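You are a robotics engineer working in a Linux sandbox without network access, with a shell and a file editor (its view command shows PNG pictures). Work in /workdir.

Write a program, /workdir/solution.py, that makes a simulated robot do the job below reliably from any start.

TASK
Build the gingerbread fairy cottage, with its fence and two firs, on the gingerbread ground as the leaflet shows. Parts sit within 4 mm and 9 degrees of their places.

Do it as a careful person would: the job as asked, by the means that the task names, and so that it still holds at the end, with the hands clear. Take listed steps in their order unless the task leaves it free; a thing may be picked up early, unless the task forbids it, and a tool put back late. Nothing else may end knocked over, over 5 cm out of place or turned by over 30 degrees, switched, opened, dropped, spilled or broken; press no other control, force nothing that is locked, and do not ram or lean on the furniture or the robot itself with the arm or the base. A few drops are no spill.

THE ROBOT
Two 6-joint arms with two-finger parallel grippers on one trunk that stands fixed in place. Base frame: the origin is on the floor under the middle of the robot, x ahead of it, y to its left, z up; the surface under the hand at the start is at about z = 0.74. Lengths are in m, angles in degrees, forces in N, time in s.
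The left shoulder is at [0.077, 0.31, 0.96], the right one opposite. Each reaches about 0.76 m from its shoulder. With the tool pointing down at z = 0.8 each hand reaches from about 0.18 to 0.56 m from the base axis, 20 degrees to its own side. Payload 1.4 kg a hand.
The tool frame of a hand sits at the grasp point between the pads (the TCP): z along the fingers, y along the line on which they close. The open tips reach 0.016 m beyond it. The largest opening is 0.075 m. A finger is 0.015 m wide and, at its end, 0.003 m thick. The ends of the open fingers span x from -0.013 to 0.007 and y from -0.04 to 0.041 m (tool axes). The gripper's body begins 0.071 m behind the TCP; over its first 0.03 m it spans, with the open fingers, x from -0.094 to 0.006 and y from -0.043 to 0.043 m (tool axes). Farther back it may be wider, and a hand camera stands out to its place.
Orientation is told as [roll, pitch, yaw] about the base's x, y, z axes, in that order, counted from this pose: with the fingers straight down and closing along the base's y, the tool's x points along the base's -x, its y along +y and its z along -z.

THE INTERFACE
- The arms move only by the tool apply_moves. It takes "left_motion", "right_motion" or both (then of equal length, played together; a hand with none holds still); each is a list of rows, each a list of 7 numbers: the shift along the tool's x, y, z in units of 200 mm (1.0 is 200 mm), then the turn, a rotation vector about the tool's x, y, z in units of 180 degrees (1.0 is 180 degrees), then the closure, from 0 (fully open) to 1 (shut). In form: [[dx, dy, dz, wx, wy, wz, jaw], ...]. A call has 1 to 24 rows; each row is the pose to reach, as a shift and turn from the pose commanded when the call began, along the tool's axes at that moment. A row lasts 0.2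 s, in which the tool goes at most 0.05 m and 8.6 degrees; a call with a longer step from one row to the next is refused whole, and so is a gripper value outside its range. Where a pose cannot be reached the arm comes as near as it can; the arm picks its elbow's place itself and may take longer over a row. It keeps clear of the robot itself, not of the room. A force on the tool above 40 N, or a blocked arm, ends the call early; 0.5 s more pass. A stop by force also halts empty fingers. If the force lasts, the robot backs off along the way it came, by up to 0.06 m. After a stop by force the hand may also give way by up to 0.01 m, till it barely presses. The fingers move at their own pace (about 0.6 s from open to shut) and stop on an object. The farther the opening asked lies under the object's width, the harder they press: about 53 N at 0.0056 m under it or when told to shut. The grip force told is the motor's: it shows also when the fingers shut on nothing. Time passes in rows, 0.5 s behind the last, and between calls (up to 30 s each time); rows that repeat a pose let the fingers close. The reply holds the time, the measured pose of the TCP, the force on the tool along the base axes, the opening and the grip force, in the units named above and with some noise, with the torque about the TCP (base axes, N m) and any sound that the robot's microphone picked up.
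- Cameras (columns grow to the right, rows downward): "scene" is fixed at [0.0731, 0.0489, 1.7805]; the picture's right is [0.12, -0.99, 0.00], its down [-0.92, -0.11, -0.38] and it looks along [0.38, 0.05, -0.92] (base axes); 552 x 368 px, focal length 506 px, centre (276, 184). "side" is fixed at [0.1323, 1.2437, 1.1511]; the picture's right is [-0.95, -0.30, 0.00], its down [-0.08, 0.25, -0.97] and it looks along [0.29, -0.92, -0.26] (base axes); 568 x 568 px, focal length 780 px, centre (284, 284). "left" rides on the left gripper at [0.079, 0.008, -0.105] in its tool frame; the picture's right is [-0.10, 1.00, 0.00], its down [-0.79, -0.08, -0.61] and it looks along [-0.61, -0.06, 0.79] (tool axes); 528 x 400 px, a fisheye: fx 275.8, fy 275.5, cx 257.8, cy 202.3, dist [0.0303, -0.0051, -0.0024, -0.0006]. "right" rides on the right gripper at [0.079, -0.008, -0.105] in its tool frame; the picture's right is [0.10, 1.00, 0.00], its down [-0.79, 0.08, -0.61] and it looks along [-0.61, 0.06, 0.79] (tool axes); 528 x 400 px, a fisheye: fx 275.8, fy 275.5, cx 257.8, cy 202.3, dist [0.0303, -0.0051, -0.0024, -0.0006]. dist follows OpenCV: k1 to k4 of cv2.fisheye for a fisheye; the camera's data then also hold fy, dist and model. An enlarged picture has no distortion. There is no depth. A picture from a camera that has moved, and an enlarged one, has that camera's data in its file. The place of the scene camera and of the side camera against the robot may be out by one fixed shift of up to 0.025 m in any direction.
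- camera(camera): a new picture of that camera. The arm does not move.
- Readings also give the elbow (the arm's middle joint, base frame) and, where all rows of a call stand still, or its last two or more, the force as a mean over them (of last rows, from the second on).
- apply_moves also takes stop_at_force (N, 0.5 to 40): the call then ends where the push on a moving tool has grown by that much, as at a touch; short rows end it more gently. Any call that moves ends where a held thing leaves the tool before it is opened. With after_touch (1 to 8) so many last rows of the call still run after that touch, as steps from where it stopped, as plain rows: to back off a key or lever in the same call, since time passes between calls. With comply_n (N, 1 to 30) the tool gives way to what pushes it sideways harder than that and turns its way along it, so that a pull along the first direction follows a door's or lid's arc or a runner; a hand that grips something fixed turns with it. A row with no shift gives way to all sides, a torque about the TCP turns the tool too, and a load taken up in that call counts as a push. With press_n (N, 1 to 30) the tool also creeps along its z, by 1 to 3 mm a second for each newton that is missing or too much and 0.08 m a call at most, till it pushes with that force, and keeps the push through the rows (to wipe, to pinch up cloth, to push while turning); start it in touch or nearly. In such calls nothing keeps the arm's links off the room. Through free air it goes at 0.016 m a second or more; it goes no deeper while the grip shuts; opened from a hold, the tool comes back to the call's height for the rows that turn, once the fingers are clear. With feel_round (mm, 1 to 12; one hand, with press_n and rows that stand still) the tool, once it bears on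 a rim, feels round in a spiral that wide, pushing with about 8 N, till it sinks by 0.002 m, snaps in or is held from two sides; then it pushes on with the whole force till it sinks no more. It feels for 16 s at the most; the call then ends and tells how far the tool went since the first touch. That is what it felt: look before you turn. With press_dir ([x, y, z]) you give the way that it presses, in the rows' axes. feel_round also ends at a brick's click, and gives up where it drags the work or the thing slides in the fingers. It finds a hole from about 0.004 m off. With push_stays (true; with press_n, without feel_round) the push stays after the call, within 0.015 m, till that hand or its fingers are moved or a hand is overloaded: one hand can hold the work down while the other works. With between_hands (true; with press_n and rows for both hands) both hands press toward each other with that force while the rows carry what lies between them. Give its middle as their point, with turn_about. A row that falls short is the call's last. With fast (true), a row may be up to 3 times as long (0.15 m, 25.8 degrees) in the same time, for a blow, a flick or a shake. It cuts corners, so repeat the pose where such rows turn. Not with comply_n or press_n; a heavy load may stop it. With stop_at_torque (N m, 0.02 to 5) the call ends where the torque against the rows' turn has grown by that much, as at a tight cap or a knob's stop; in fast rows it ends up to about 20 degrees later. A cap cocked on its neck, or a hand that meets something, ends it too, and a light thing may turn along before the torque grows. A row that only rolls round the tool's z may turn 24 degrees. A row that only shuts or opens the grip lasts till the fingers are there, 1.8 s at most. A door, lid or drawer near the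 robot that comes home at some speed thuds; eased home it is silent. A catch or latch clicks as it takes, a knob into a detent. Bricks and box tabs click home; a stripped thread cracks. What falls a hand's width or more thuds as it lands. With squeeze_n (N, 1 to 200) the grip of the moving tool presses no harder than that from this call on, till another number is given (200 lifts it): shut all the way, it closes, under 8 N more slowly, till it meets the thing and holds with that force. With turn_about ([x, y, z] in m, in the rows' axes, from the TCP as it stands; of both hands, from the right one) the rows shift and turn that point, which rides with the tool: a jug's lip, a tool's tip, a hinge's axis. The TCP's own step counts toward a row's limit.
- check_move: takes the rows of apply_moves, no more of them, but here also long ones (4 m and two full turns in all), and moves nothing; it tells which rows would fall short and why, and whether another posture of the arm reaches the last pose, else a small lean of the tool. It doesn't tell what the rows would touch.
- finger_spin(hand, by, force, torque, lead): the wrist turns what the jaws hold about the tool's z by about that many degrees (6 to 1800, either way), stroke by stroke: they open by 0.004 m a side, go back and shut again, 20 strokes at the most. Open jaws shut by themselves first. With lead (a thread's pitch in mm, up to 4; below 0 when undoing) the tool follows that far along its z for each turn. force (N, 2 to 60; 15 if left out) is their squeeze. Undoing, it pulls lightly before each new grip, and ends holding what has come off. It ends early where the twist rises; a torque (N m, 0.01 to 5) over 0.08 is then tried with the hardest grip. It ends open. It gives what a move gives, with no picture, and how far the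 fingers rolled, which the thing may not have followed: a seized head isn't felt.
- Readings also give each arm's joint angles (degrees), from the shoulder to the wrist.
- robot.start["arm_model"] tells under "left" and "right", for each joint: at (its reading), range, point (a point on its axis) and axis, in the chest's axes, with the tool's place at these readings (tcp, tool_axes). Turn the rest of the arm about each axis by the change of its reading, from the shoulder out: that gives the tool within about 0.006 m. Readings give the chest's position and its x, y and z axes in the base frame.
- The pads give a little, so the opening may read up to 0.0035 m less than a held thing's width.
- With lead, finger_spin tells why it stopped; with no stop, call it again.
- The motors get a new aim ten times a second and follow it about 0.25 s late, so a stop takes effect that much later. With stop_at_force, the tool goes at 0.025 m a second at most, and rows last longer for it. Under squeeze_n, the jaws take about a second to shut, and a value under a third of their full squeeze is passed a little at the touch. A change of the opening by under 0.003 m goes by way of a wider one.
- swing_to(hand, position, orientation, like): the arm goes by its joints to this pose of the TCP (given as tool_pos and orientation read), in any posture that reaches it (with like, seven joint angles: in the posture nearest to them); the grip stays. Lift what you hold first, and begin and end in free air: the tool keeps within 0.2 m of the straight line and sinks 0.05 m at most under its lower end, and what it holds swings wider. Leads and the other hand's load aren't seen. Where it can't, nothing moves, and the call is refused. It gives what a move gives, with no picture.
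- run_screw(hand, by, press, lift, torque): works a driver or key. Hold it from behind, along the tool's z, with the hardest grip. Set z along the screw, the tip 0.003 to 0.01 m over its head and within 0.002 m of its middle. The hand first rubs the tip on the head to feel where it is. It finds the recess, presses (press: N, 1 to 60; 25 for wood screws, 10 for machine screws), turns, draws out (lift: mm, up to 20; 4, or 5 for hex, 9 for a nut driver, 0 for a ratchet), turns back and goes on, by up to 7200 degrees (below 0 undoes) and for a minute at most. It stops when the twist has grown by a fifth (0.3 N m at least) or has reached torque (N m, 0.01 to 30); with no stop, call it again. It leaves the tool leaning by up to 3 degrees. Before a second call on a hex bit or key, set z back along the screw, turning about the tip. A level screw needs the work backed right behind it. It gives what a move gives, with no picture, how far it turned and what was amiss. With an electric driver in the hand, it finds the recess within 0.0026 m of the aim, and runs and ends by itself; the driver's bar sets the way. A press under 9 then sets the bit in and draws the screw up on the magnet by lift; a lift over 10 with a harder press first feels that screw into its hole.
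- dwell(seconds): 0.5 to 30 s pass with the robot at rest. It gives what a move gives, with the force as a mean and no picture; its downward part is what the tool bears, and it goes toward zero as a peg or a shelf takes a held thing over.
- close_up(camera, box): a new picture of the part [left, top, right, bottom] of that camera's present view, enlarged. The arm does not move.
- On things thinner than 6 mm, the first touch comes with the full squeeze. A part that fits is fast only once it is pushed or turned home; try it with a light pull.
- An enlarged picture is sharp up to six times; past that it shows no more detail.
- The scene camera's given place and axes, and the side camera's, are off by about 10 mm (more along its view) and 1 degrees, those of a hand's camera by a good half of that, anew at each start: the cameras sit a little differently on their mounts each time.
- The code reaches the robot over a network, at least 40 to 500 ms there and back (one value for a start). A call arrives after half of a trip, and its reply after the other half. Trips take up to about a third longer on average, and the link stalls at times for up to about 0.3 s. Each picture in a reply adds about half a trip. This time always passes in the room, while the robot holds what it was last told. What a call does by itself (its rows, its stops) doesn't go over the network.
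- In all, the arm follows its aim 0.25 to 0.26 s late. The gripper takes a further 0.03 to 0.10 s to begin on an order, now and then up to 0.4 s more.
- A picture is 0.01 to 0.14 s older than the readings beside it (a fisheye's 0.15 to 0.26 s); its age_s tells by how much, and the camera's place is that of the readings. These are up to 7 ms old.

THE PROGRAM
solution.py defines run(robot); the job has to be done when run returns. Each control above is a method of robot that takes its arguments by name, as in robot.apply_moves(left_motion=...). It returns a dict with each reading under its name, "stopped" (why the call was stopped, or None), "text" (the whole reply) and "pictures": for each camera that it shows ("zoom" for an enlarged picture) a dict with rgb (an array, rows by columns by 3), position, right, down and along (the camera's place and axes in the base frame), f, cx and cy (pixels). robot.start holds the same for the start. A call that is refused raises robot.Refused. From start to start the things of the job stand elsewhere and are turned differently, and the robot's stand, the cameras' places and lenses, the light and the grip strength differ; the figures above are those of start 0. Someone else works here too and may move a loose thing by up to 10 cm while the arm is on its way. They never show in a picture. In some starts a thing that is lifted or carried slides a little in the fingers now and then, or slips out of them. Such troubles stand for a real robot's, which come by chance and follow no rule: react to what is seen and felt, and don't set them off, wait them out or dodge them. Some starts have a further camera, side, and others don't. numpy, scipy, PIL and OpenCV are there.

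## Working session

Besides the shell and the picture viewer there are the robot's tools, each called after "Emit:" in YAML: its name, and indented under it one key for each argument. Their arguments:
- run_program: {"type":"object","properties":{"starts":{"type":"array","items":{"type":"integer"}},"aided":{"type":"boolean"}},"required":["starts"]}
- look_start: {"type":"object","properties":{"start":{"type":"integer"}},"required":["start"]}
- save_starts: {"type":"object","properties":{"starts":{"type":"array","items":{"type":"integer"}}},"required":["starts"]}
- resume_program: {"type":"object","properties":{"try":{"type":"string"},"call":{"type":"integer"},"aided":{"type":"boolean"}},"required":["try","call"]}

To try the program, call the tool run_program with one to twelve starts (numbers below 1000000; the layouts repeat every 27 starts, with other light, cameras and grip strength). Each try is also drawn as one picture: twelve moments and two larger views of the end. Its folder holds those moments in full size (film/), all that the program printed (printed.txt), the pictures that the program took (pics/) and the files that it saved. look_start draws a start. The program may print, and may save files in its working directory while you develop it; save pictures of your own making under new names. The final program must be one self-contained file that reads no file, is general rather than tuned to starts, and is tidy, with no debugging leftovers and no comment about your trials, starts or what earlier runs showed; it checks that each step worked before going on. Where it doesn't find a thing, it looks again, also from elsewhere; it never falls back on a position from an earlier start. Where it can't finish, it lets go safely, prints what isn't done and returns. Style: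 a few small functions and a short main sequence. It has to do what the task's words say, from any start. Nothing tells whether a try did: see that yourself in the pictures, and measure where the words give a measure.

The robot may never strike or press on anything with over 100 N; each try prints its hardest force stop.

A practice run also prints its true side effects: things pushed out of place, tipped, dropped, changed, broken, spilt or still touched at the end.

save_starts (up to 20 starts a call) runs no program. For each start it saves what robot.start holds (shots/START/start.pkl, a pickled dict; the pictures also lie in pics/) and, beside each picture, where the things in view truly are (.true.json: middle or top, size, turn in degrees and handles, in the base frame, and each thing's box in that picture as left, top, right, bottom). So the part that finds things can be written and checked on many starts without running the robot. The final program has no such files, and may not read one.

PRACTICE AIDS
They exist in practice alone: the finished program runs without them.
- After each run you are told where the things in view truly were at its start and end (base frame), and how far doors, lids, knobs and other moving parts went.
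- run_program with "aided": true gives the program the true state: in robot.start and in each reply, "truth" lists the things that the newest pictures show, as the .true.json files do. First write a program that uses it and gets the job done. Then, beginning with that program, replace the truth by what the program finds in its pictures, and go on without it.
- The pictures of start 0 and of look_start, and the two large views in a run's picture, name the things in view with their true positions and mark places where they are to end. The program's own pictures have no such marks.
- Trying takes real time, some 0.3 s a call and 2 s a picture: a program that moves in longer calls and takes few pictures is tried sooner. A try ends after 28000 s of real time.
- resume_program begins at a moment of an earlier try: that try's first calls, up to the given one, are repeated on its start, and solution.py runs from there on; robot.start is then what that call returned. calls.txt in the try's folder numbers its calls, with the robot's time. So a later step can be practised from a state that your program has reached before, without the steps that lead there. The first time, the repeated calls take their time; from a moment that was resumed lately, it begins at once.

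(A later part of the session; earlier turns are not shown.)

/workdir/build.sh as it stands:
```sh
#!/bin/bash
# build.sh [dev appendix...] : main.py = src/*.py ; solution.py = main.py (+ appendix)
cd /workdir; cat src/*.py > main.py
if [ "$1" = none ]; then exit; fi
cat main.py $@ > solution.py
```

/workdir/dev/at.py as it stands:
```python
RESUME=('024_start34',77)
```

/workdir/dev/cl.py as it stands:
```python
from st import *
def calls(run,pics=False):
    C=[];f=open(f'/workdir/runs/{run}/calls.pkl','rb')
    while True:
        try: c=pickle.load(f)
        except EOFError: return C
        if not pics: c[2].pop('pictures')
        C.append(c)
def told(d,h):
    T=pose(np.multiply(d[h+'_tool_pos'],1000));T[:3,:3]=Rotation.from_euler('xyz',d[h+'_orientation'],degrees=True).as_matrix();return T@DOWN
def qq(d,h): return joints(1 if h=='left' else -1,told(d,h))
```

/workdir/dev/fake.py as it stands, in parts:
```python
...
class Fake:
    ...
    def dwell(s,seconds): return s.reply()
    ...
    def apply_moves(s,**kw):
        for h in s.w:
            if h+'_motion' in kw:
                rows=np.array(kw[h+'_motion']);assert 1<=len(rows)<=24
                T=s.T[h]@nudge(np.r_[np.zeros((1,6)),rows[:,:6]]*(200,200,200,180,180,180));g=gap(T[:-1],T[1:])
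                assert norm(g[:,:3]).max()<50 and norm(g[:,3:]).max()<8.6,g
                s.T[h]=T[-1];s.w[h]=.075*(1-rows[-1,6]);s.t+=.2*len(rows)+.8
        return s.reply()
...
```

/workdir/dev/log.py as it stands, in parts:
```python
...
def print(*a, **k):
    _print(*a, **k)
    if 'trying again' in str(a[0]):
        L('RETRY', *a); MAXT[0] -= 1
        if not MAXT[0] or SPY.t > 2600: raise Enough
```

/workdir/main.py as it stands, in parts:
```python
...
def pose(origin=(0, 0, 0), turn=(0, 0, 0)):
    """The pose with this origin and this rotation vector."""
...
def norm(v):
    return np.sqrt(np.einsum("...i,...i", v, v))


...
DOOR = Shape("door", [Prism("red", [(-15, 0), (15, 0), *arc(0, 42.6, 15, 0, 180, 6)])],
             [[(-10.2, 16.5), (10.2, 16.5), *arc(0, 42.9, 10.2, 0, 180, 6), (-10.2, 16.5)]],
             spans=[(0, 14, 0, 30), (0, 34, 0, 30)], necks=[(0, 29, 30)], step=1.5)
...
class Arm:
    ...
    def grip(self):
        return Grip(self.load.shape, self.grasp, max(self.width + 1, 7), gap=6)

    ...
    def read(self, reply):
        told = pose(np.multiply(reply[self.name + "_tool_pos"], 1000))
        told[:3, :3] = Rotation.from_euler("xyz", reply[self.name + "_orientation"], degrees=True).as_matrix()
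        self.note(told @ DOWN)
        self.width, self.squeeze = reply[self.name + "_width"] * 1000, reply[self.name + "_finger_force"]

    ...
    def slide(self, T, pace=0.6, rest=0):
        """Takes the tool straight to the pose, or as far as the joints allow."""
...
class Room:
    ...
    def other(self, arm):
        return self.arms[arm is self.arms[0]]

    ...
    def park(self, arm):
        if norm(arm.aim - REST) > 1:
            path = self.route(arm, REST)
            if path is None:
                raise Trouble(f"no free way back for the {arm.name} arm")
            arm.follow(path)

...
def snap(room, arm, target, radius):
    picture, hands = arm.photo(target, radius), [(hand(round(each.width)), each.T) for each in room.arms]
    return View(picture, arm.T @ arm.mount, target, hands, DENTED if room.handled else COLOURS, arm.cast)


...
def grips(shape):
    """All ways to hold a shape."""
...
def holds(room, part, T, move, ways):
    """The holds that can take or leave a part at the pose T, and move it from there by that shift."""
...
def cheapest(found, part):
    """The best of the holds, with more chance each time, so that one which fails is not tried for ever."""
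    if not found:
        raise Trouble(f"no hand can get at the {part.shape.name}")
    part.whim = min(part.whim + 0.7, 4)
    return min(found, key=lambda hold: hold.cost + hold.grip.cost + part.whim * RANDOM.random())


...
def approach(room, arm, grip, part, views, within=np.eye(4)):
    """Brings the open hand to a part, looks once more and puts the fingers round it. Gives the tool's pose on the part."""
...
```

```bash
cd /workdir; cat dev/exp27.py dev/resume.py dev/log.py dev/st.py dev/sc.py dev/t101.py; ls runs | tail -12
```

```text
import pickle
def run(robot):
    def go(op, rows, **k):
        r = robot.apply_moves(right_motion=[[0, 0, 0, 0, 0, 0, 1 - o / 75] for o in (op if isinstance(op, list) else [op] * rows)], **k)
        return f"{r['right_width'] * 1e3:.1f}/{r['right_finger_force']:.1f}" + ('S' if r['stopped'] else '')
    def dw(t):
        r = robot.dwell(seconds=t); return f"{r['right_width'] * 1e3:.1f}/{r['right_finger_force']:.1f}"
    def pic():
        r = robot.close_up(camera='right', box=[198, 130, 338, 270])
        return [(t['centre'], t['size'], t['tilt']) for t in r['truth'] if 'roll' in t['name']]
    print(pic())
    print(go(10.3, 10, squeeze_n=7), dw(1), dw(5), pic())
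    print(go(17, 3), pic())
    for o in 12.2, 11.2, 10.3:
        print(o, go(o, 10, squeeze_n=7), go(17, 3))
    print(pic())
_s = pickle.load(open(f'/workdir/runs/{RESUME[0]}/state{RESUME[1]}.pkl', 'rb'))
_first = pickle.load(open(f'/workdir/runs/{RESUME[0]}/calls.pkl', 'rb'))[2]
_init2 = Room.__init__
def _init3(self, robot):
    robot.n = RESUME[1]
    robot.start = {**_first, **robot.start, 'truth': _first.get('truth'), 'pictures': {n: a['lens'] for n, a in zip(('left', 'right'), _s['arms'])}}
    _init2(self, robot); restore(self, _s)
Room.__init__ = _init3
def learn_arms(room, lead): pass
def glimpse(robot): pass
if _s['parts'][0]['T'] is not None:
    def survey(room): pass
if _s['parts'][0]['place'] is not None:
    def allot(room): pass
    def bring_near(room): pass
    for _p in _s['parts']:
        _p['place'] = next(pl for st in LEAFLET for _, pl, _ in st if np.allclose(pl, _p['place']))
import sys
np.set_printoptions(precision=1, suppress=True, linewidth=200)
_log = open('log.txt', 'w'); _ms = open('meas.pkl', 'wb'); SPY = None; ROOM = None
def L(*a): print(f'{SPY.n:4d} {SPY.t:6.0f} cpu{time.process_time():4.0f}', *a, file=_log, flush=True)
def wrap(owner, name, after):
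    old = owner[name] if isinstance(owner, dict) else getattr(owner, name)
    def new(*a, **k):
        try: r = old(*a, **k)
        except Trouble as e: L(name, 'TROUBLE', e); raise
        after(r, *a, **k); return r
    owner.__setitem__(name, new) if isinstance(owner, dict) else setattr(owner, name, new)
G_ = globals()
def state(room):
    return dict(arms=[{k: getattr(a, k) for k in ('offset', 'cast', 'base', 'mount', 'told_mount', 'aim', 'q', 'opening', 'width', 'grasp', 'lens')} for a in room.arms],
                loads=[room.parts.index(a.load) if a.load else None for a in room.arms], ground=room.ground.T, parts=[{k: v for k, v in vars(p).items() if k not in ('shape', 'th')} for p in room.parts], colours=room.handled, leaflet=room.leaflet, racks=room.racks, boards=room.boards, table=room.table)
def restore(room, s):
    for a, d, k in zip(room.arms, s['arms'], s['loads']): a.__dict__.update(d); a.load = None if k is None else room.parts[k]
    room.ground.T, room.leaflet = s['ground'], s['leaflet']
    room.handled = s['colours'] is True or isinstance(s['colours'], dict) and s['colours'] == DENTED
    for p, e in zip(room.parts, s['parts']):
        vars(p).update(e)
        if p.place is not None: p.place = next(pl for st in LEAFLET for _, pl, _ in st if np.allclose(pl, p.place))
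    if 'table' in s: room.racks, room.boards, room.table = s['racks'], s['boards'], s['table']
    elif room.parts[0].T is not None:
        room.racks = points_on(Part(next(p.shape for p in room.parts if p.shape.name == n), T) for n, T in s['racks']); e = points_on([room.ground, *room.parts])[:, :2]; e = np.r_[e, room.racks[:, :2]]; room.table = e.min(0), e.max(0)
def keep(room, tag): L('STATE', tag); pickle.dump(state(room), open(f'state{SPY.n}.pkl', 'wb'))
def _snap(v, room, arm, *a): v.call = SPY.n; v.truth = SPY.truth
wrap(G_, 'snap', _snap)
_LASTFIT = [None]
wrap(G_, 'fit', lambda r, *a, **k: _LASTFIT.__setitem__(0, r))
_measure = measure
def measure(room, parts, views, **k):
    before = [p.T for p in parts]; ok = _measure(room, parts, views, **k); ag = _LASTFIT[0][1]
    L('measure', ok, [v.call for v in views], *[f'{p.shape.name} {np.array2string(a, precision=2)} moved {gap(b @ pose(p.shape.middle), p.T @ pose(p.shape.middle))}' for p, b, a in zip(parts, before, ag)])
    pickle.dump(dict(n=SPY.n, ok=ok, names=[p.shape.name for p in parts], before=before, squash=[p.squash for p in parts], after=[p.T for p in parts], views=[(v.call, v.T, v.range, [(getattr(s, 'name', None) or s.opening, T) for s, T in v.blockers]) for v in views]), _ms); _ms.flush()
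    return ok
wrap(G_, 'best_pose', lambda r, shape, poses, views: r[1] > 0.8 and r[2] > .25 and L(' pose', shape.name, [getattr(v, 'call', 0) for v in views], put(r[0], shape.middle[None])[0], f'{r[1]:.2f} {r[2]:.2f}'))
wrap(G_, 'identify', lambda r, room, arm, wanted, lead, views: L('identify', lead.shape.name, r, 'left', sum(p.T is None for p in wanted)))
def _plan(h, room, part, *a, **k):
    if room is not ROOM: return
    t = ''
    while isinstance(h, Hold): g = h.grip; t += f' {h.arm.name} w{g.width:.0f} tips {put(g.T, np.array([[0, 0, 16]]))[0]} z {np.array2string(g.T[:3, 2], precision=2)} cost {h.cost:.1f};'; h = h.then
    L('plan', part.shape.name, t)
wrap(G_, 'plan', _plan)
wrap(Arm, 'stroke', lambda r, arm, start, end, beyond, trim: L(f'  stroke passed {r[0]:.1f} sq {arm.width:.1f}/{arm.squeeze:.0f}', 'load' if arm.load else 'tool', gap(end @ inv(arm.grasp), arm.load.T) if arm.load else gap(end, arm.T), 'F', SPY.last[arm.name + '_contact_force']))
for _n in ('push_home', 'start_in', 'lay_on'):
    wrap(G_, _n, lambda r, *a, _n=_n: (lambda arm, part, goal, *_: L('  ' + _n, r, gap(goal, part.T), 'F', SPY.last[arm.name + '_contact_force']))(*a[_n == 'start_in':]))
def _seated(r, room, part):
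    off = offset(room, part, part.shape.middle)
    if norm(off[:3]) < 60: L('seated', part.shape.name, r, off)
wrap(G_, 'seated', _seated)
wrap(G_, 'straighten', lambda r, room, part, v: L('straightened', part.shape.name))
wrap(G_, 'best_pull', lambda r, room, *a: L('pull', r, room.ground.T[:2, 3], round(np.degrees(np.arctan2(room.ground.T[1, 0], room.ground.T[0, 0])))))
wrap(G_, 'bring_near', lambda r, room, **k: keep(room, 'drawn'))
wrap(G_, 'tow', lambda r, room, riders, ways, pull, v: L('towed', riders[0].shape.name, pull, riders[0].centre, [a.q - a.aim for a in room.arms]))
wrap(G_, 'let_go', lambda r, room, arm, g: L('  let_go', arm.name, round(arm.opening)))
for _n in ('approach', 'meeting', 'vantage', 'locate_ground', 'search_again', 'set_down'): wrap(G_, _n, lambda *a, **k: None)
def true_errors():
    things = [(t, *truth_pose(t)) for t in SPY.truth or ()]; G = [T for t, s, T in things if s is GROUND]; out = []
    for t, s, T in things if G else ():
        if s is None or s is GROUND: continue
        c = put(inv(G[0]), np.array([t['centre']]) * 1e3)[0]
        off = min((c - put(p, s.middle[None])[0] for step in LEAFLET for sh, p, _ in step if sh is s), key=norm)
        if norm(off) < 40: out.append(f"{s.name[:4]}{np.array2string(off, precision=0)}t{t['tilt']}")
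    return ' '.join(out)
wrap(G_, 'carry_in', lambda r, room, part, *a, **k: L('TRUE', true_errors()))
wrap(G_, 'build', lambda r, room, part, **k: keep(room, ('checked ' if k else 'built ') + part.shape.name))
wrap(Arm, 'clasp', lambda r, arm, w, f: L(f'  clasp {w:.0f} -> {arm.width:.1f}', SPY.last[arm.name + '_finger_force']))
wrap(G_, 'survey', lambda r, room: keep(room, 'surveyed'))
wrap(G_, 'learn_arms', lambda r, room, lead: (keep(room, 'learnt'), L([a.cast.round(2).tolist() for a in room.arms], [(a.offset, gap(a.told_mount, a.mount)) for a in room.arms])))
_init = Room.__init__
def _roominit(self, robot):
    global ROOM
    _init(self, robot); ROOM = self
Room.__init__ = _roominit
_run = run
def run(robot):
    global SPY
    SPY = Spy(robot)
    try: _run(SPY)
    except Enough: pass
    except Exception: traceback.print_exc(file=sys.stdout)
    L('end'); print(f'end t={SPY.t:.0f} calls={SPY.n} cpu={time.process_time():.0f} built={sum(p.built for p in ROOM.parts)}', true_errors())
class Enough(Exception): pass
MAXT = [16]; _print = print
def print(*a, **k):
    _print(*a, **k)
    if 'trying again' in str(a[0]):
        L('RETRY', *a); MAXT[0] -= 1
        if not MAXT[0] or SPY.t > 2600: raise Enough
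from fake import *
import collections
np.set_printoptions(precision=1,suppress=True,linewidth=220)
def room_at(run,call):
    s=pickle.load(open(f'/workdir/runs/{run}/state{call}.pkl','rb'));room=M.Room(Fake(0))
    for a,d,k in zip(room.arms,s['arms'],s['loads']): a.__dict__.update(d);a.load=None if k is None else room.parts[k]
    room.ground.T,room.leaflet,room.handled=s['ground'],s['leaflet'],s['colours'] is True or s['colours']==DENTED
    for p,e in zip(room.parts,s['parts']):
        vars(p).update(e)
        if p.place is not None: p.place=next(pl for st in LEAFLET for _,pl,_ in st if np.allclose(pl,p.place))
    if 'table' in s: room.racks,room.boards,room.table=s['racks'],s['boards'],s['table']
    return room
def view_at(room,C,n,target):
    p=pic(C[n]);arm=room.arms[C[n][1]['camera']=='right'];arm.load=None;arm.note(camera_pose(p)@inv(arm.told_mount))
    v=View(p,arm.T@arm.mount,np.array(target),[(hand(75),arm.T)],DENTED if room.handled else COLOURS);v.rgb=p['rgb'];return v
def replay(run,call,held=None):
    "room at a call: last state, then measured poses, arms as read; held=(arm index, part index, clasp call)"
    import glob
    st=max(n for n in(int(f.split('state')[-1][:-4]) for f in glob.glob(f'/workdir/runs/{run}/state*.pkl')) if n<=call)
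    room=room_at(run,st);C=[];f=open(f'/workdir/runs/{run}/calls.pkl','rb')
    for n in range(call+1):
        name,kw,d=pickle.load(f);d.pop('pictures');C.append(d)
    def arms_at(n):
        d=next(d for d in C[n::-1] if 'left_width' in d)
        for a in room.arms: a.read(d);a.aim=a.q;a.opening=a.width
    f=open(f'/workdir/runs/{run}/meas.pkl','rb');ms=[]
    while True:
        try: m=pickle.load(f)
        except EOFError: break
        if st<m['n']<=call and m['ok']: ms.append(m)
    if held:
        arm,part=room.arms[held[0]],room.parts[held[1]]
        m=[m for m in ms if m['names'][0]==part.shape.name][-1];arms_at(max(held[2],m['n']));part.T=m['after'][0];arm.load,arm.grasp=part,inv(part.T)@arm.T
    arms_at(call);return room
"sc.py run from to [hand]: the calls"
from cl import *
run=sys.argv[1];C=calls(run)
for k in range(int(sys.argv[2]),int(sys.argv[3])+1):
    n,kw,d=C[k]
    if n=='close_up': continue
    h=sys.argv[4] if len(sys.argv)>4 else next((a[:-7] for a in kw if 'motion' in a),kw.get('hand','left'));r=kw.get(h+'_motion')
    print(k,n[:5],h[0],f"{len(r)}r to{75*(1-r[-1][6]):.1f}" if r else '',kw.get('squeeze_n',''),d['t'],np.array(d[h+'_tool_pos'])*1e3,round(d[h+'_width']*1e3,1),d[h+'_finger_force'],d[h+'_contact_force'],str(d['stopped'] or '')[:60],d.get('heard',''))
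"all closings that were not plain"
from cl import *
import glob
for run in sorted(sum((glob.glob(f'/workdir/runs/{p}_*') for p in sys.argv[1:]),[])):
    run=run.split('/')[-1]
    try: C=calls(run)
    except Exception: continue
    k=0;plain=[]
    while k<len(C):
        n,kw,d=C[k]
        if 'squeeze_n' in kw:
            h=next(a[:-7] for a in kw if 'motion' in a);to=lambda kw:f"{75*(1-kw[h+'_motion'][-1][6]):.1f}" if h+'_motion' in kw else ''
            if d['stopped'] or d[h+'_finger_force']<.3*kw['squeeze_n']:
                print(run[-10:],k,'from',C[k-1][2][h+'_width']*1e3,' | '.join(f"{c[0][:2]}{to(c[1])} {c[2][h+'_width']*1e3:.1f}/{c[2][h+'_finger_force']}{' '+c[2]['stopped'][11:17] if c[2]['stopped'] else ''}" for c in C[k:k+9] if h+'_width' in c[2] and c[0]!='swing_to'));k+=8
            else: plain.append(f"{d[h+'_width']*1e3:.1f}/{d[h+'_finger_force']:.0f}")
        k+=1
    print('   ',run[-2:],*plain)
037_start56
038_start0
039_start16
039_start19
041_start38
041_start41
041_start42
041_start45
041_start46
041_start47
041_start60
041_start83
```

```bash
cd /workdir/dev; timeout 500 python t101.py 041 039 038 037 2>&1 | cut -c1-330
```

```text
    14 29.6/8 30.8/4
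    15 30.2/5 30.4/6 5.4/7 6.4/10 59.1/9
    16 30.1/7 14.3/5 30.2/8 30.1/7 6.2/8 5.6/7 5.3/7 6.4/18 17.0/10 17.9/5 11.5/2 37.4/7 37.9/7 38.1/6 37.8/7
    17 30.0/8 30.5/5 6.4/9 6.6/9 4.8/6 6.4/9 16.7/8 17.9/4 10.8/4 10.4/4 37.1/9 38.0/6 37.9/5 37.3/7
37_start18 289 from 18.700000000000003 ap4.0 18.8/0.0 row 6  | dw 3.9/4.0 | ap4.0 3.9/4.2 | ap 3.9/4.8 | ap 3.9/4.5 | ap 3.9/4.1 | ap 3.9/4.1 | ap 3.9/4.1
37_start18 432 from 42.8 ap27.0 26.9/0.0 | ap36.0 36.0/0.1 | ap26.4 26.6/0.1 | ap36.0 35.7/0.1 | ap36.0 35.7/0.0 | ap36.0 35.7/0.0 | ap50.0 49.6/0.2 | ap50.0 49.6/0.0 | ap 49.6/0.1
37_start18 450 from 41.9 ap27.0 26.6/0.0 | ap36.0 35.7/0.0 | ap26.4 26.5/0.1 | ap36.0 35.4/0.0 | ap36.0 35.4/0.1 | ap36.0 35.4/0.0 | ap50.0 49.9/0.1 | ap50.0 49.9/0.1 | ap 49.9/0.0
37_start18 486 from 42.4 ap27.0 27.3/0.0 | ap36.0 36.3/0.0 | ap26.4 27.0/0.1 | ap36.0 36.0/0.1 | ap36.0 36.1/0.0 | ap36.0 36.1/0.1 | ap42.0 42.0/0.1 | ap42.0 42.1/0.1 | ap 42.1/0.0
37_start18 506 from 42.0 ap27.0 26.8/0.1 | ap36.0 35.8/0.1 | ap26.4 27.1/0.1 | ap36.0 36.0/0.1 | ap36.0 36.1/0.0 | ap36.0 36.1/0.0 | ap50.0 49.9/0.0 | ap50.0 49.9/0.0 | ap 49.9/0.1
37_start18 526 from 42.9 ap27.0 26.2/0.0 | ap36.0 35.8/0.1 | ap26.4 27.1/0.0 | ap36.0 35.9/0.1 | ap36.0 35.9/0.0 | ap36.0 35.9/0.0 | ap50.0 50.0/0.1 | ap50.0 50.0/0.0 | ap 50.0/0.0
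37_start18 546 from 42.6 ap27.0 26.9/0.2 | ap36.0 35.8/0.4 | ap26.4 25.8/1.1 | ap36.0 35.7/0.2 | ap36.0 36.2/0.0 | ap36.0 36.2/0.0 | ap50.0 49.7/0.0 | ap50.0 49.7/0.0 | ap50.0 49.7/0.1
    18 30.4/6 29.6/8 6.5/6 5.2/8 6.7/6 4.9/7 28.6/9
    19 30.1/6 13.8/7 30.8/7 29.9/8 5.3/9 5.7/8 5.5/8 28.2/8 5.4/9
37_start20 392 from 30.200000000000003 ap15.0 15.0/0.1 | ap24.0 24.3/0.0 | ap14.4 13.9/0.0 | ap24.0 23.6/0.1 | ap24.0 23.6/0.1 | ap24.0 23.6/0.1 | ap30.0 30.0/0.1 | ap30.0 30.0/0.0 | ap 30.0/0.0
37_start20 410 from 30.0 ap15.0 16.7/0.0 | ap24.0 24.6/0.0 | ap14.4 14.5/0.1 | ap24.0 24.4/0.1 | ap24.0 24.4/0.1 | ap24.0 24.4/0.1 | ap30.0 30.7/0.4 | ap30.0 30.7/0.0 | ap 30.7/0.0
37_start20 428 from 30.700000000000003 ap15.0 14.6/0.1 | ap24.0 24.5/0.1 | ap14.4 15.3/0.1 | ap24.0 24.3/0.0 | ap24.0 24.3/0.0 | ap24.0 24.3/0.0 | ap30.0 30.3/0.0 | ap30.0 30.3/0.1 | ap 30.3/0.1
37_start20 446 from 30.3 ap15.0 14.2/0.1 | ap24.0 24.3/0.1 | ap14.4 15.2/0.2 | ap24.0 24.1/0.1 | ap24.0 24.1/0.1 | ap24.0 24.1/0.1 | ap30.0 30.5/0.0 | ap30.0 30.5/0.0 | ap 30.5/0.1
37_start20 466 from 30.5 ap15.0 14.2/0.0 | ap24.0 24.1/0.0 | ap14.4 15.1/0.1 | ap24.0 24.4/0.1 | ap24.0 24.4/0.0 | ap24.0 24.4/0.0 | ap30.0 29.9/0.0 | ap30.0 29.9/0.0 | ap 29.9/0.1
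    20 10.3/6 29.7/6 29.7/7 5.5/7 6.0/7 6.2/8 6.5/11 17.1/6 16.8/6
    56 30.3/8 30.1/7 5.5/8 6.4/11 6.4/8 28.0/11 5.2/8 17.3/4 17.1/8 10.9/4
41_start38 356 from 29.6 ap15.0 14.7/0.0 | ap24.0 23.8/0.0 | ap14.4 17.4/0.1 | ap24.0 24.8/0.0 | ap24.0 24.8/0.1 | ap24.0 24.8/0.2 | ap30.0 30.7/0.0 | ap30.0 30.7/0.0 | ap 30.7/0.1
41_start38 461 from 24.6 ap9.5 9.0/6.7 row 6  | dw 9.1/6.4 | ap9.5 9.1/7.6 | ap9.5 9.1/7.1 | ap9.5 9.1/7.0 | ap9.5 9.1/7.2 | ap 9.1/7.3
    38 29.6/6 29.5/7 5.3/9 6.2/11 4.9/7 5.6/9 17.5/6 16.9/8 16.9/9 38.0/5 38.3/6 37.9/6 37.7/8
41_start41 264 from 18.4 ap4.0 9.9/0.0 row 10 | dw 4.5/0.1 | ap4.0 4.5/0.0 | ap13.0 12.5/0.1 | ap3.4 3.7/9.8 | ap3.4 3.7/9.7 | ap3.4 3.7/10.0 | ap 3.7/10.2
41_start41 505 from 19.099999999999998 ap4.0 4.2/0.1 | ap13.0 13.3/0.1 | ap3.4 4.4/0.0 | ap13.0 13.0/0.1 | ap13.0 13.0/0.1 | ap13.0 13.0/0.1 | ap50.0 50.1/0.1 | ap50.0 50.1/0.1 | ap50.0 50.1/0.1
41_start41 609 from 18.5 ap4.0 4.2/0.1 | ap13.0 13.3/0.0 | ap3.4 3.6/5.5 | ap3.4 3.6/5.8 | ap3.4 3.6/5.2 | ap3.4 3.6/5.4 | ap 3.6/5.5
    41 29.9/7 30.4/5 6.4/7 5.8/8 5.7/7 28.9/10 4.3/7 3.8/4
41_start42 358 from 18.700000000000003 ap4.0 5.1/0.4 row 9  | dw 4.5/4.9 | ap4.0 4.5/5.2 | ap4.0 4.5/5.5 | ap4.0 4.5/5.5 | ap4.0 4.5/5.6 | ap 4.5/5.0
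41_start42 1074 from 19.8 ap4.0 7.8/0.2 row 7  | dw 4.3/5.5 | ap4.0 4.3/5.6 | ap 4.3/5.1 | ap 4.3/4.8 | ap 4.3/4.6 | ap 4.3/4.6 | ap 4.3/4.7
    42 29.9/6 30.1/8 5.8/8 5.2/8 6.4/11 29.2/5 17.3/5 17.0/7 17.5/5 9.8/6 37.5/7 37.9/6 37.5/8 38.1/6 37.8/7 38.0/6 38.0/6
    45 17.4/6 30.0/5 30.1/8 5.3/6 6.5/8 4.9/5 5.7/8 17.2/9 17.3/9 9.9/7 37.9/7 38.0/5 37.3/8 38.3/4
41_start46 224 from 18.700000000000003 ap4.0 6.6/0.0 row 5  | dw 4.8/0.1 | ap4.0 4.2/2.8 | ap 4.2/2.4 | ap 4.2/2.1 | ap 4.2/2.3 | ap 4.2/2.5 | ap 4.2/2.3
41_start46 303 from 18.9 ap4.0 4.4/3.1 row 10 | dw 4.4/4.5 | ap4.0 4.4/4.6 | ap4.0 4.4/4.1 | ap4.0 4.4/4.5 | ap 4.5/4.7
    46 29.8/8 30.1/8 5.7/9 58.8/9 5.3/9 28.5/8 5.0/9 17.0/9 17.3/7 10.9/4 37.9/6 38.4/5 38.1/4 38.0/4 37.9/6
41_start47 443 from 24.2 ap9.5 9.0/0.2 row 6  | dw 9.0/0.0 | ap9.5 9.0/0.1 | ap18.5 18.6/0.0 | ap8.9 9.7/0.0 | ap18.5 18.3/0.0 | ap18.5 18.7/0.0 | ap18.5 18.7/0.1
    47 30.1/5 29.7/8 6.6/8 6.1/8 6.8/9 6.5/7 17.1/7 17.1/10 10.4/3 38.5/5 37.9/8 37.5/7 38.3/4
41_start60 170 from 20.0 ap4.0 6.8/0.0 row 9  | dw 4.7/4.7 | ap4.0 4.7/3.7 | ap4.0 4.7/3.8 | ap4.0 4.7/4.4 | ap 4.7/4.4
    60 29.4/7 29.9/6 5.2/7 5.5/8 47.8/5 5.6/7
    83 30.5/6 29.8/5 30.5/6 5.4/8 6.4/9 5.3/8 47.9/6 5.4/10
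```

```bash
cd /workdir; cp solution.py dev/solution_041.py; cd dev; python - <<'E'
from cl import *
C=calls('041_start41')
for k in (263,264,265): print(k,C[k][0],{a:(b if 'motion' not in a else len(b)) for a,b in C[k][1].items()},C[k][2]['t'],C[k][2]['text'][:420].replace('\n',' | '),'\n')
E
cd ..; cat > solution.py <<'E'
def run(robot):
    h = 'left' if robot.start['left_width'] < 0.025 else 'right'
    def show(r): return f"{r['t']:.1f}:{r[h + '_width'] * 1e3:.1f}/{r[h + '_finger_force']:.1f}" + (' S ' + r['stopped'] if r['stopped'] else '')
    def go(op, rows, **k): return show(robot.apply_moves(**{h + '_motion': [[0, 0, 0, 0, 0, 0, 1 - op / 75]] * rows}, **k))
    def dw(t): return show(robot.dwell(seconds=t))
    print(h, show(robot.start))
    print(go(4.0, 10, squeeze_n=7), dw(.5), dw(.5), dw(.5), dw(1))
E
```

```text
263 apply_moves {'right_motion': 12} 502.1 t: 502.1 | left_tool_pos: [0.2625, 0.4691, 1.1051] | left_orientation: [13.0, -21.3, 2.4] | left_contact_force: [0.4, 0.6, -0.6] | left_moment: [0.0, -0.04, -0.02] | left_width: 0.0147 | left_finger_force: 0.0 | left_joint angles: [-35.2, -10.0, 0.0, 85.5, 79.6, 89.8, -30.3] | left_elbow: [0.0412, 0.2875, 1.2213] | right_tool_pos: [0.3722, -0.2394, 0.7806] | right_orientation: [1.3, -38.6, 84.4] | right_contact_force: [-0.1, -0.3, 0.5] | ri 

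264 apply_moves {'right_motion': 10, 'squeeze_n': 7} 505.4 t: 505.4 | left_tool_pos: [0.2628, 0.469, 1.1051] | left_orientation: [13.0, -21.4, 2.4] | left_contact_force: [-0.6, 0.9, 0.0] | left_mean force: [0.04, 0.07, -0.25] | left_moment: [0.02, 0.01, -0.01] | left_width: 0.0147 | left_finger_force: 0.1 | left_joint angles: [-35.1, -10.0, 0.0, 85.6, 79.6, 89.8, -30.3] | left_elbow: [0.0412, 0.2875, 1.2213] | right_tool_pos: [0.3699, -0.2383, 0.7786] | right_orientation: [1.9, -38.7, 83.8] | right 

265 dwell {'seconds': 2} 508.0 t: 508.0 | left_tool_pos: [0.2627, 0.469, 1.1051] | left_orientation: [13.0, -21.4, 2.4] | left_contact_force: [0.1, -0.2, 0.0] | left_mean force: [-0.05, 0.25, 0.11] | left_moment: [-0.02, 0.02, 0.02] | left_width: 0.0147 | left_finger_force: 0.1 | left_joint angles: [-35.1, -10.0, 0.0, 85.6, 79.6, 89.8, -30.3] | left_elbow: [0.0412, 0.2875, 1.2213] | right_tool_pos: [0.37, -0.2388, 0.7787] | right_orientation: [1.9, -38.7, 83.7] | right_c 
```

Emit:
resume_program:
  try: "041_start41"
  call: 263

```text
start 41: the program ran to its end; ended at 510 s after 5 calls; force stops 0; side effects: none; picture: runs/042_start41/film.png
truly, at the start (base frame, m): gingerbread ground middle [0.469, 0.029, 0.751], turned -91.0 degrees; doorway gable middle [0.578, 0.335, 0.811], turned -88.0 degrees; window gable middle [0.628, 0.337, 0.811], turned -88.0 degrees; cottage door middle [0.378, -0.226, 0.775], turned -90.0 degrees; cottage fence middle [0.379, -0.323, 0.771], turned -90.0 degrees; cottage wall middle [0.474, 0.331, 0.776], turned -88.0 degrees; forked fir half middle [0.428, -0.236, 0.788], turned -90.0 degrees; pointed fir half middle [0.478, -0.235, 0.792], turned -90.0 degrees; cottage wall middle [0.524, 0.333,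 0.776], turned -88.0 degrees; forked fir half middle [0.429, -0.34, 0.788], turned -90.0 degrees; pointed fir half middle [0.479, -0.339, 0.792], turned -90.0 degrees; cottage roof middle [0.289, 0.434, 0.76], turned -162.0 degrees; cottage roof middle [0.284, 0.231, 0.76], turned -2.0 degrees; wafer ridge roll middle [0.239, -0.258, 0.746], turned 2.0 degrees; marble roof board middle [0.286, 0.306, 0.744], turned -92.0 degrees; moss brownie middle [0.338, -0.53, 0.758], turned -90.0 degrees
truly, at the end (base frame, m): gingerbread ground middle [0.469, 0.029, 0.751], turned -91.0 degrees; doorway gable middle [0.455, 0.084, 0.815], turned -92.0 degrees; window gable middle [0.535, 0.081, 0.815], turned -92.0 degrees; cottage door middle [0.378, -0.226, 0.775], turned -90.0 degrees; cottage fence middle [0.388, 0.032, 0.775], turned 89.0 degrees; cottage wall middle [0.493, 0.041, 0.792], turned 179.0 degrees; forked fir half middle [0.428, -0.236, 0.788], turned -90.0 degrees; pointed fir half middle [0.478, -0.235, 0.792], turned -90.0 degrees; cottage wall middle [0.496, 0.124, 0.792], turned 178.0 degrees; forked fir half middle [0.429, -0.34, 0.788], turned -90.0 degrees; pointed fir half middle [0.479, -0.339, 0.792], turned -90.0 degrees; cottage roof middle [0.289, 0.434, 0.76], turned -162.0 degrees; cottage roof middle [0.284, 0.231, 0.76], turned -2.0 degrees; wafer ridge roll middle [0.239, -0.258, 0.746], turned 2.0 degrees; fir drying rack middle [0.428, -0.288, 0.749], turned -90.0 degrees; marble wafer board middle [0.298, -0.28, 0.748], turned -90.0 degrees
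left 502.1:14.9/0.1
505.1:4.9/0.0 506.2:4.9/0.0 507.4:4.9/0.0 508.5:4.9/0.0 510.1:4.9/0.2
```

```bash
cd /workdir; sed -i "s/^    h = .*/    h = 'right'/" solution.py; head -3 solution.py
```

```text
def run(robot):
    h = 'right'
    def show(r): return f"{r['t']:.1f}:{r[h + '_width'] * 1e3:.1f}/{r[h + '_finger_force']:.1f}" + (' S ' + r['stopped'] if r['stopped'] else '')
```

Emit:
resume_program:
  try: "041_start41"
  call: 263

```text
start 41: the program ran to its end; ended at 510 s after 5 calls; force stops 0; side effects: hut door is still touched; picture: runs/043_start41/film.png
truly, at the start (base frame, m): gingerbread ground middle [0.469, 0.029, 0.751], turned -91.0 degrees; doorway gable middle [0.578, 0.335, 0.811], turned -88.0 degrees; window gable middle [0.628, 0.337, 0.811], turned -88.0 degrees; cottage door middle [0.378, -0.226, 0.775], turned -90.0 degrees; cottage fence middle [0.379, -0.323, 0.771], turned -90.0 degrees; cottage wall middle [0.474, 0.331, 0.776], turned -88.0 degrees; forked fir half middle [0.428, -0.236, 0.788], turned -90.0 degrees; pointed fir half middle [0.478, -0.235, 0.792], turned -90.0 degrees; cottage wall middle [0.524, 0.333, 0.776], turned -88.0 degrees; forked fir half middle [0.429, -0.34, 0.788], turned -90.0 degrees; pointed fir half middle [0.479, -0.339, 0.792], turned -90.0 degrees; cottage roof middle [0.289, 0.434, 0.76], turned -162.0 degrees; cottage roof middle [0.284, 0.231, 0.76], turned -2.0 degrees; wafer ridge roll middle [0.239, -0.258, 0.746], turned 2.0 degrees; marble roof board middle [0.286, 0.306, 0.744], turned -92.0 degrees; moss brownie middle [0.338, -0.53, 0.758], turned -90.0 degrees
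truly, at the end (base frame, m): gingerbread ground middle [0.469, 0.029, 0.751], turned -91.0 degrees; doorway gable middle [0.455, 0.084, 0.815], turned -92.0 degrees; window gable middle [0.535, 0.081, 0.815], turned -92.0 degrees; cottage door middle [0.377, -0.226, 0.775], turned -90.0 degrees; cottage fence middle [0.388, 0.032, 0.775], turned 89.0 degrees; cottage wall middle [0.493, 0.041, 0.792], turned 179.0 degrees; forked fir half middle [0.428, -0.236, 0.788], turned -90.0 degrees; pointed fir half middle [0.478, -0.235, 0.792], turned -90.0 degrees; cottage wall middle [0.496, 0.124, 0.792], turned 178.0 degrees; forked fir half middle [0.428, -0.34, 0.788], turned -90.0 degrees; pointed fir half middle [0.478, -0.339, 0.792], turned -90.0 degrees; cottage roof middle [0.289, 0.434, 0.76], turned -162.0 degrees; cottage roof middle [0.284, 0.231, 0.76], turned -2.0 degrees; wafer ridge roll middle [0.239, -0.258, 0.746], turned 2.0 degrees; fir drying rack middle [0.428, -0.288, 0.749], turned -90.0 degrees; marble wafer board middle [0.298, -0.28, 0.748], turned -90.0 degrees
right 502.1:18.7/0.0
504.6:4.6/5.7 S stopped in row 5 (right hand): the held thing left the tool; the commanded pose is now the measured one 505.7:4.6/0.1 506.8:4.7/0.0 508.0:4.7/0.1 509.6:4.7/0.1
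```

```bash
cd /workdir; ls runs/041_start41/state* runs/041_start46/state* | sed 's/.*start//' | tr '\n' ' '; grep STATE runs/041_start41/log.txt | head -4; cat > dev/exp40.py <<'E'
VARIANTS = [(5.3, 2), (5.3, 1), (5.3, 4), (5.3, 7), (5.3, 2)] * 2
def assemble(room):
    plates = [p for p in room.parts if p.racked]
    plates.sort(key=lambda p: p.shape is not DOOR)
    for part, (op, force) in zip(plates, VARIANTS):
        try:
            ways = [g for g in grips(part.shape) if g.width == 7]
            hold = cheapest(holds(room, part, part.T, 0 * Z, ways), part); arm = hold.arm; h = arm.name
            room.park(room.other(arm)); approach(room, arm, hold.grip, part, [])
        except Trouble as e:
            _print(part.shape.name, e); continue
        def show(r): return f"{r[h + '_width'] * 1e3:.1f}/{r[h + '_finger_force']:.1f}" + ('S' if r['stopped'] else '')
        def go(op, rows, **k): return show(SPY.apply_moves(**{h + '_motion': [[0, 0, 0, 0, 0, 0, 1 - op / 75]] * rows}, **k))
        def dw(t): return show(SPY.dwell(seconds=t))
        out = [go(op, 1, squeeze_n=force), dw(.5), dw(.5), go(op, 6), '|7:', go(op, 4, squeeze_n=7), dw(1)]
        go(19, 3)
        snap(room, arm, part.centre, 60)
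        t = min(SPY.truth, key=lambda t: norm(np.array(t['centre']) * 1e3 - part.centre))
        _print(part.shape.name[:8], h[0], op, force, *out, np.array(t['size']) * 1e3)
        arm.opening = 19; arm.slide(arm.T @ pose(hold.grip.out * (hold.grip.back + 3)), pace=.4)
    raise Enough
E
head -c 1500 dev/rec.py
```

```text
41/state115.pkl 41/state144.pkl 41/state148.pkl 41/state152.pkl 41/state185.pkl 41/state189.pkl 41/state193.pkl 41/state227.pkl 41/state255.pkl 41/state33.pkl 41/state494.pkl 41/state598.pkl 41/state86.pkl 46/state113.pkl 46/state140.pkl 46/state169.pkl 46/state173.pkl 46/state179.pkl 46/state254.pkl 46/state258.pkl 46/state262.pkl 46/state293.pkl 46/state332.pkl 46/state34.pkl 46/state362.pkl 46/state399.pkl 46/state422.pkl 46/state426.pkl 46/state430.pkl 46/state473.pkl 46/state498.pkl 46/state502.pkl 46/state526.pkl 46/state530.pkl 46/state554.pkl 46/state582.pkl 46/state609.pkl 46/state615.pkl 46/state672.pkl 46/state705.pkl 46/state709.pkl 46/state742.pkl 46/state746.pkl 46/state90.pkl 46/state956.pkl 46/state966.pkl   33     70 cpu   7 STATE learnt
  86    161 cpu  18 STATE surveyed
  86    161 cpu  37 STATE drawn
 115    229 cpu  38 STATE built doorway gable

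# ======== development only
import pickle, time, os, traceback
LOG = []
class Spy:
    def __init__(s, robot):
        s.robot = robot; s.start = robot.start; s.Refused = robot.Refused; s.truth = {}; s.n = 0; s.t = 0; s.wait = 0; s.last = robot.start
        s.f = open('calls.pkl', 'wb'); s.note(robot.start, 'start', {})
    def note(s, r, name, kw):
        d = {k: v for k, v in r.items() if k != 'pictures'}
        d['pictures'] = {k: {**p, 'rgb': cv2.imencode('.png', np.uint8(p['rgb']))[1]} for k, p in r.get('pictures', {}).items()}
        pickle.dump((name, kw, d), s.f); s.f.flush(); s.t = r.get('t', s.t)
        if 'truth' in r: s.truth = r['truth']
        if 'left_width' in r: s.last = r
    def __getattr__(s, name):
        def call(**kw):
            r = getattr(s.robot, name)(**kw); s.n += 1; s.note(r, name, kw); return r
        return call
def truth_pose(t):
    n = t['name']; c = np.array(t['centre']) * 1e3; yaw = t.get('yaw', 0)
    if 'ground' in n: return GROUND, pose((c[0], c[1], LAWN)) @ spin(Z, yaw)
    if 'roof' in n and 'board' not in n: return ROOF, pose(c - (0, 0, 9)) @ spin(Z, yaw)
    if 'roll' in n: return ROLL, pose(c) @ spin(Z, yaw) @ spin(X, 90)
    for key, shape in (('doorway', DOORWAY_GABLE), ('window', WINDOW_GABLE), ('wall', WALL), ('cottage door', DOOR), ('fence', FENCE), ('forked', FORK), ('pointed', POINT)):
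        if key in n: return shape, pose(c) @ spin(Z, yaw) @ spin(X, 90 - t['tilt']) @ pose(-shape.middle)
    return None, None
```

```bash
cd /workdir; echo "RESUME=('041_start41',86)" > dev/at.py; ./build.sh dev/rec.py dev/log.py dev/at.py dev/resume.py dev/exp40.py
```

```text
(no output)
```

Emit:
resume_program:
  try: "041_start41"
  call: 86
  aided: true

```text
start 41: the program ran to its end; ended at 366 s after 125 calls; force stops 0; side effects: none; picture: runs/044_start41/film.png
truly, at the start (base frame, m): gingerbread ground middle [0.469, 0.029, 0.751], turned -91.0 degrees; doorway gable middle [0.578, 0.335, 0.811], turned -88.0 degrees; window gable middle [0.628, 0.337, 0.811], turned -88.0 degrees; cottage door middle [0.378, -0.226, 0.775], turned -90.0 degrees; cottage fence middle [0.379, -0.323, 0.771], turned -90.0 degrees; cottage wall middle [0.474, 0.331, 0.776], turned -88.0 degrees; forked fir half middle [0.428, -0.236, 0.788], turned -90.0 degrees; pointed fir half middle [0.478, -0.235, 0.792], turned -90.0 degrees; cottage wall middle [0.524, 0.333, 0.776], turned -88.0 degrees; forked fir half middle [0.429, -0.34, 0.788], turned -90.0 degrees; pointed fir half middle [0.479, -0.339, 0.792], turned -90.0 degrees; cottage roof middle [0.289, 0.434, 0.76], turned -162.0 degrees; cottage roof middle [0.284, 0.231, 0.76], turned -2.0 degrees; wafer ridge roll middle [0.239, -0.258, 0.746], turned 2.0 degrees; marble roof board middle [0.286, 0.306, 0.744], turned -92.0 degrees; moss brownie middle [0.338, -0.53, 0.758], turned -90.0 degrees
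truly, at the end (base frame, m): gingerbread ground middle [0.469, 0.029, 0.751], turned -91.0 degrees; doorway gable middle [0.579, 0.335, 0.811], turned -88.0 degrees; window gable middle [0.622, 0.337, 0.811], turned -88.0 degrees; cottage door middle [0.377, -0.226, 0.775], turned -88.0 degrees; cottage fence middle [0.379, -0.323, 0.771], turned -90.0 degrees; cottage wall middle [0.472, 0.331, 0.776], turned -88.0 degrees; forked fir half middle [0.428, -0.236, 0.788], turned -89.0 degrees; pointed fir half middle [0.479, -0.234, 0.792], turned -88.0 degrees; cottage wall middle [0.522, 0.333, 0.776], turned -88.0 degrees; forked fir half middle [0.428, -0.34, 0.788], turned -91.0 degrees; pointed fir half middle [0.479, -0.34, 0.792], turned -89.0 degrees; cottage roof middle [0.289, 0.434, 0.76], turned -162.0 degrees; cottage roof middle [0.284, 0.231, 0.76], turned -2.0 degrees; wafer ridge roll middle [0.239, -0.258, 0.746], turned 2.0 degrees; fir drying rack middle [0.428, -0.288, 0.749], turned -90.0 degrees; marble wafer board middle [0.298, -0.28, 0.748], turned -90.0 degrees
door r 5.3 2 4.8/55.2 5.8/0.0 5.8/0.0 5.8/0.0S |7: 5.8/0.1 5.8/0.0 [30.  7. 58.]
doorway gable no hand can get at the doorway gable
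window gable no hand can get at the window gable
wall l 5.3 7 6.1/0.1 5.8/0.7 5.8/0.6 5.8/0.4 |7: 5.8/0.3 5.8/0.1 [116.   7.  60.]
wall l 5.3 2 6.4/6.0 6.2/6.1 6.2/5.9 6.2/5.9 |7: 6.2/6.1 6.2/6.2 [116.   7.  60.]
fence r 5.3 2 5.0/28.2 4.7/26.8 4.7/27.6 4.7/27.1S |7: 4.7/26.5 4.7/26.5 [90.  7. 50.]
forked f r 5.3 1 5.0/30.2S 5.0/30.2 5.0/30.0 5.0/30.4 |7: 5.0/30.1 5.0/30.5 [72.  7. 84.]
forked f r 5.3 4 10.7/0.1S 6.2/0.1 6.2/0.0 6.2/0.1S |7: 6.2/0.1 6.2/0.1 [72.  7. 84.]
pointed  r 5.3 7 14.9/0.0S 5.6/9.7 6.4/0.0 6.4/0.0 |7: 6.4/0.0 6.4/0.1 [72.  7. 92.]
pointed  r 5.3 2 5.3/56.9 5.6/0.2 5.5/0.0 5.6/0.2S |7: 5.6/0.0 5.6/0.0 [72.  7. 92.]
end t=366 calls=211 cpu=9 built=0
```

```bash
cd /workdir; python - <<'E'
s=open('dev/exp40.py').read()
s=s.replace("VARIANTS = [(5.3, 2), (5.3, 1), (5.3, 4), (5.3, 7), (5.3, 2)] * 2","VARIANTS = [(0, 2), (0, 1), (6.1, 2), (0, 1), (0, 3), (6.1, 2), (6.1, 7), (3, 2)]")
s=s.replace("if p.racked]","if p.racked and 'gable' not in p.shape.name]")
s=s.replace("[go(op, 1, squeeze_n=force), dw(.5), dw(.5), go(op, 6),","[go(op, 10, squeeze_n=force), dw(.5),")
s=s.replace(", np.array(t['size']) * 1e3)",")").replace("        snap(room, arm, part.centre, 60)\n","")
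s=s.replace("def show(r): return f\"","def show(r): return f\"{r['t']-t0:.1f}s:").replace("        def show","        t0 = SPY.t\n        def show")
open('dev/exp40.py','w').write(s)
E
./build.sh dev/rec.py dev/log.py dev/at.py dev/resume.py dev/exp40.py
```

```text
(no output)
```

Emit:
resume_program:
  try: "041_start41"
  call: 86
  aided: true

```text
start 41: the program ran to its end; ended at 346 s after 98 calls; force stops 0; side effects: none; picture: runs/045_start41/film.png
truly, at the start (base frame, m): gingerbread ground middle [0.469, 0.029, 0.751], turned -91.0 degrees; doorway gable middle [0.578, 0.335, 0.811], turned -88.0 degrees; window gable middle [0.628, 0.337, 0.811], turned -88.0 degrees; cottage door middle [0.378, -0.226, 0.775], turned -90.0 degrees; cottage fence middle [0.379, -0.323, 0.771], turned -90.0 degrees; cottage wall middle [0.474, 0.331, 0.776], turned -88.0 degrees; forked fir half middle [0.428, -0.236, 0.788], turned -90.0 degrees; pointed fir half middle [0.478, -0.235, 0.792], turned -90.0 degrees; cottage wall middle [0.524, 0.333, 0.776], turned -88.0 degrees; forked fir half middle [0.429, -0.34, 0.788], turned -90.0 degrees; pointed fir half middle [0.479, -0.339, 0.792], turned -90.0 degrees; cottage roof middle [0.289, 0.434, 0.76], turned -162.0 degrees; cottage roof middle [0.284, 0.231, 0.76], turned -2.0 degrees; wafer ridge roll middle [0.239, -0.258, 0.746], turned 2.0 degrees; marble roof board middle [0.286, 0.306, 0.744], turned -92.0 degrees; moss brownie middle [0.338, -0.53, 0.758], turned -90.0 degrees
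truly, at the end (base frame, m): gingerbread ground middle [0.469, 0.029, 0.751], turned -91.0 degrees; doorway gable middle [0.578, 0.335, 0.811], turned -88.0 degrees; window gable middle [0.628, 0.337, 0.811], turned -88.0 degrees; cottage door middle [0.377, -0.225, 0.775], turned -88.0 degrees; cottage fence middle [0.376, -0.323, 0.771], turned -90.0 degrees; cottage wall middle [0.472, 0.332, 0.776], turned -88.0 degrees; forked fir half middle [0.426, -0.236, 0.788], turned -89.0 degrees; pointed fir half middle [0.477, -0.236, 0.792], turned -90.0 degrees; cottage wall middle [0.522, 0.333, 0.776], turned -88.0 degrees; forked fir half middle [0.427, -0.339, 0.788], turned -90.0 degrees; pointed fir half middle [0.478, -0.34, 0.792], turned -89.0 degrees; cottage roof middle [0.289, 0.434, 0.76], turned -162.0 degrees; cottage roof middle [0.284, 0.231, 0.76], turned -2.0 degrees; wafer ridge roll middle [0.239, -0.258, 0.746], turned 2.0 degrees; fir drying rack middle [0.427, -0.288, 0.749], turned -90.0 degrees; marble wafer board middle [0.298, -0.28, 0.748], turned -90.0 degrees
door r 0 2 3.4s:6.0/6.0 4.5s:6.0/6.1 |7: 5.9s:6.0/6.2 7.6s:6.0/6.1
wall l 0 1 4.7s:5.8/6.6 5.8s:5.8/5.9 |7: 7.2s:5.8/5.9 8.8s:5.8/5.4
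wall l 6.1 2 3.4s:6.7/3.1 4.5s:6.7/3.0 |7: 5.6s:9.4/0.1S 7.2s:5.9/0.0
fence r 0 1 3.4s:4.6/5.4 4.6s:4.6/6.0 |7: 6.0s:4.6/5.6 7.6s:4.6/5.9
forked f r 0 3 3.4s:4.1/7.6 4.6s:4.1/7.0 |7: 6.0s:4.1/7.5 7.6s:4.1/7.5
forked f r 6.1 2 3.3s:5.9/25.7 4.4s:5.9/25.8 |7: 5.8s:5.9/25.5 7.5s:5.9/24.9
pointed  r 6.1 7 3.3s:6.7/17.9 4.4s:6.7/18.4 |7: 5.8s:6.7/18.0 7.5s:6.7/18.2
pointed  r 3 2 3.5s:6.2/6.4 4.6s:6.2/6.7 |7: 6.0s:6.2/6.4 7.6s:6.2/6.2
end t=346 calls=184 cpu=8 built=0
```

```bash
cd /workdir; python - <<'E'
s=open('dev/exp40.py').read()
s=s.replace("VARIANTS = [(0, 2), (0, 1), (6.1, 2), (0, 1), (0, 3), (6.1, 2), (6.1, 7), (3, 2)]","VARIANTS = [(4.05, 7), (4.25, 7), (3.85, 7), (3.95, 7), (3.65, 7), (4.15, 7), (3.35, 7), (3.85, 7)]")
a=s.index("        out = [");b=s.index("        go(19, 3)")
s=s[:a]+'''        out, order = [], op + 0.3
        for _ in range(9):
            go(order, 10, squeeze_n=force); dw(.5); out.append(show(SPY.last).split(':')[1]); order -= .15
            if SPY.last[h + '_width'] * 1e3 < op: break
            go(12, 1)
'''+s[b:]
open('dev/exp41.py','w').write(s)
E
./build.sh dev/rec.py dev/log.py dev/at.py dev/resume.py dev/exp41.py
```

```text
(no output)
```

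Emit:
resume_program:
  try: "041_start41"
  call: 86
  aided: true

```text
start 41: the program ran to its end; ended at 528 s after 207 calls; force stops 0; side effects: hut fence broken; picture: runs/046_start41/film.png
truly, at the start (base frame, m): gingerbread ground middle [0.469, 0.029, 0.751], turned -91.0 degrees; doorway gable middle [0.578, 0.335, 0.811], turned -88.0 degrees; window gable middle [0.628, 0.337, 0.811], turned -88.0 degrees; cottage door middle [0.378, -0.226, 0.775], turned -90.0 degrees; cottage fence middle [0.379, -0.323, 0.771], turned -90.0 degrees; cottage wall middle [0.474, 0.331, 0.776], turned -88.0 degrees; forked fir half middle [0.428, -0.236, 0.788], turned -90.0 degrees; pointed fir half middle [0.478, -0.235, 0.792], turned -90.0 degrees; cottage wall middle [0.524, 0.333, 0.776], turned -88.0 degrees; forked fir half middle [0.429, -0.34, 0.788], turned -90.0 degrees; pointed fir half middle [0.479, -0.339, 0.792], turned -90.0 degrees; cottage roof middle [0.289, 0.434, 0.76], turned -162.0 degrees; cottage roof middle [0.284, 0.231, 0.76], turned -2.0 degrees; wafer ridge roll middle [0.239, -0.258, 0.746], turned 2.0 degrees; marble roof board middle [0.286, 0.306, 0.744], turned -92.0 degrees; moss brownie middle [0.338, -0.53, 0.758], turned -90.0 degrees
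truly, at the end (base frame, m): gingerbread ground middle [0.469, 0.029, 0.751], turned -91.0 degrees; doorway gable middle [0.582, 0.335, 0.811], turned -88.0 degrees; window gable middle [0.631, 0.337, 0.811], turned -88.0 degrees; cottage door middle [0.376, -0.225, 0.775], turned -88.0 degrees; cottage fence middle [0.378, -0.323, 0.771], turned -90.0 degrees; cottage wall middle [0.473, 0.331, 0.776], turned -88.0 degrees; forked fir half middle [0.426, -0.236, 0.788], turned -89.0 degrees; pointed fir half middle [0.493, -0.235, 0.789], turned -90.0 degrees; cottage wall middle [0.521, 0.333, 0.776], turned -89.0 degrees; forked fir half middle [0.427, -0.339, 0.788], turned -91.0 degrees; pointed fir half middle [0.477, -0.34, 0.792], turned -89.0 degrees; cottage roof middle [0.289, 0.434, 0.76], turned -162.0 degrees; cottage roof middle [0.284, 0.231, 0.76], turned -2.0 degrees; wafer ridge roll middle [0.239, -0.258, 0.746], turned 2.0 degrees; fir drying rack middle [0.428, -0.288, 0.749], turned -90.0 degrees; marble wafer board middle [0.298, -0.28, 0.748], turned -90.0 degrees
door r 4.05 7 6.4/7.8 4.7/4.0 4.1/10.7 4.2/11.6 4.2/17.7 3.7/22.9
wall l 4.25 7 4.9/2.0 4.8/2.8 4.2/4.9
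wall l 3.85 7 6.6/10.8 4.5/19.5 4.4/2.7 4.1/3.7 3.8/6.1
fence r 3.95 7 4.3/4.2 4.4/3.3 4.4/2.9 4.3/3.0 4.4/4.6 4.2/9.9 3.7/6.3
forked f r 3.65 7 5.3/8.0 13.2/0.6 4.5/0.1 3.9/4.2 3.7/18.4 3.8/7.1 3.6/21.9
forked f r 4.15 7 4.6/1.9 4.5/1.8 4.5/4.5 4.3/3.5 3.9/15.8
pointed  r 3.35 7 5.9/8.0 5.3/6.2 4.9/7.1 5.2/8.0 5.0/7.6 5.0/7.0 5.2/7.9 4.7/6.8 4.3/7.7
pointed  r 3.85 7 5.7/7.8 4.1/4.2 4.4/14.7 5.1/0.0 4.0/6.4 3.9/7.8 3.6/20.3
end t=528 calls=293 cpu=8 built=0
```

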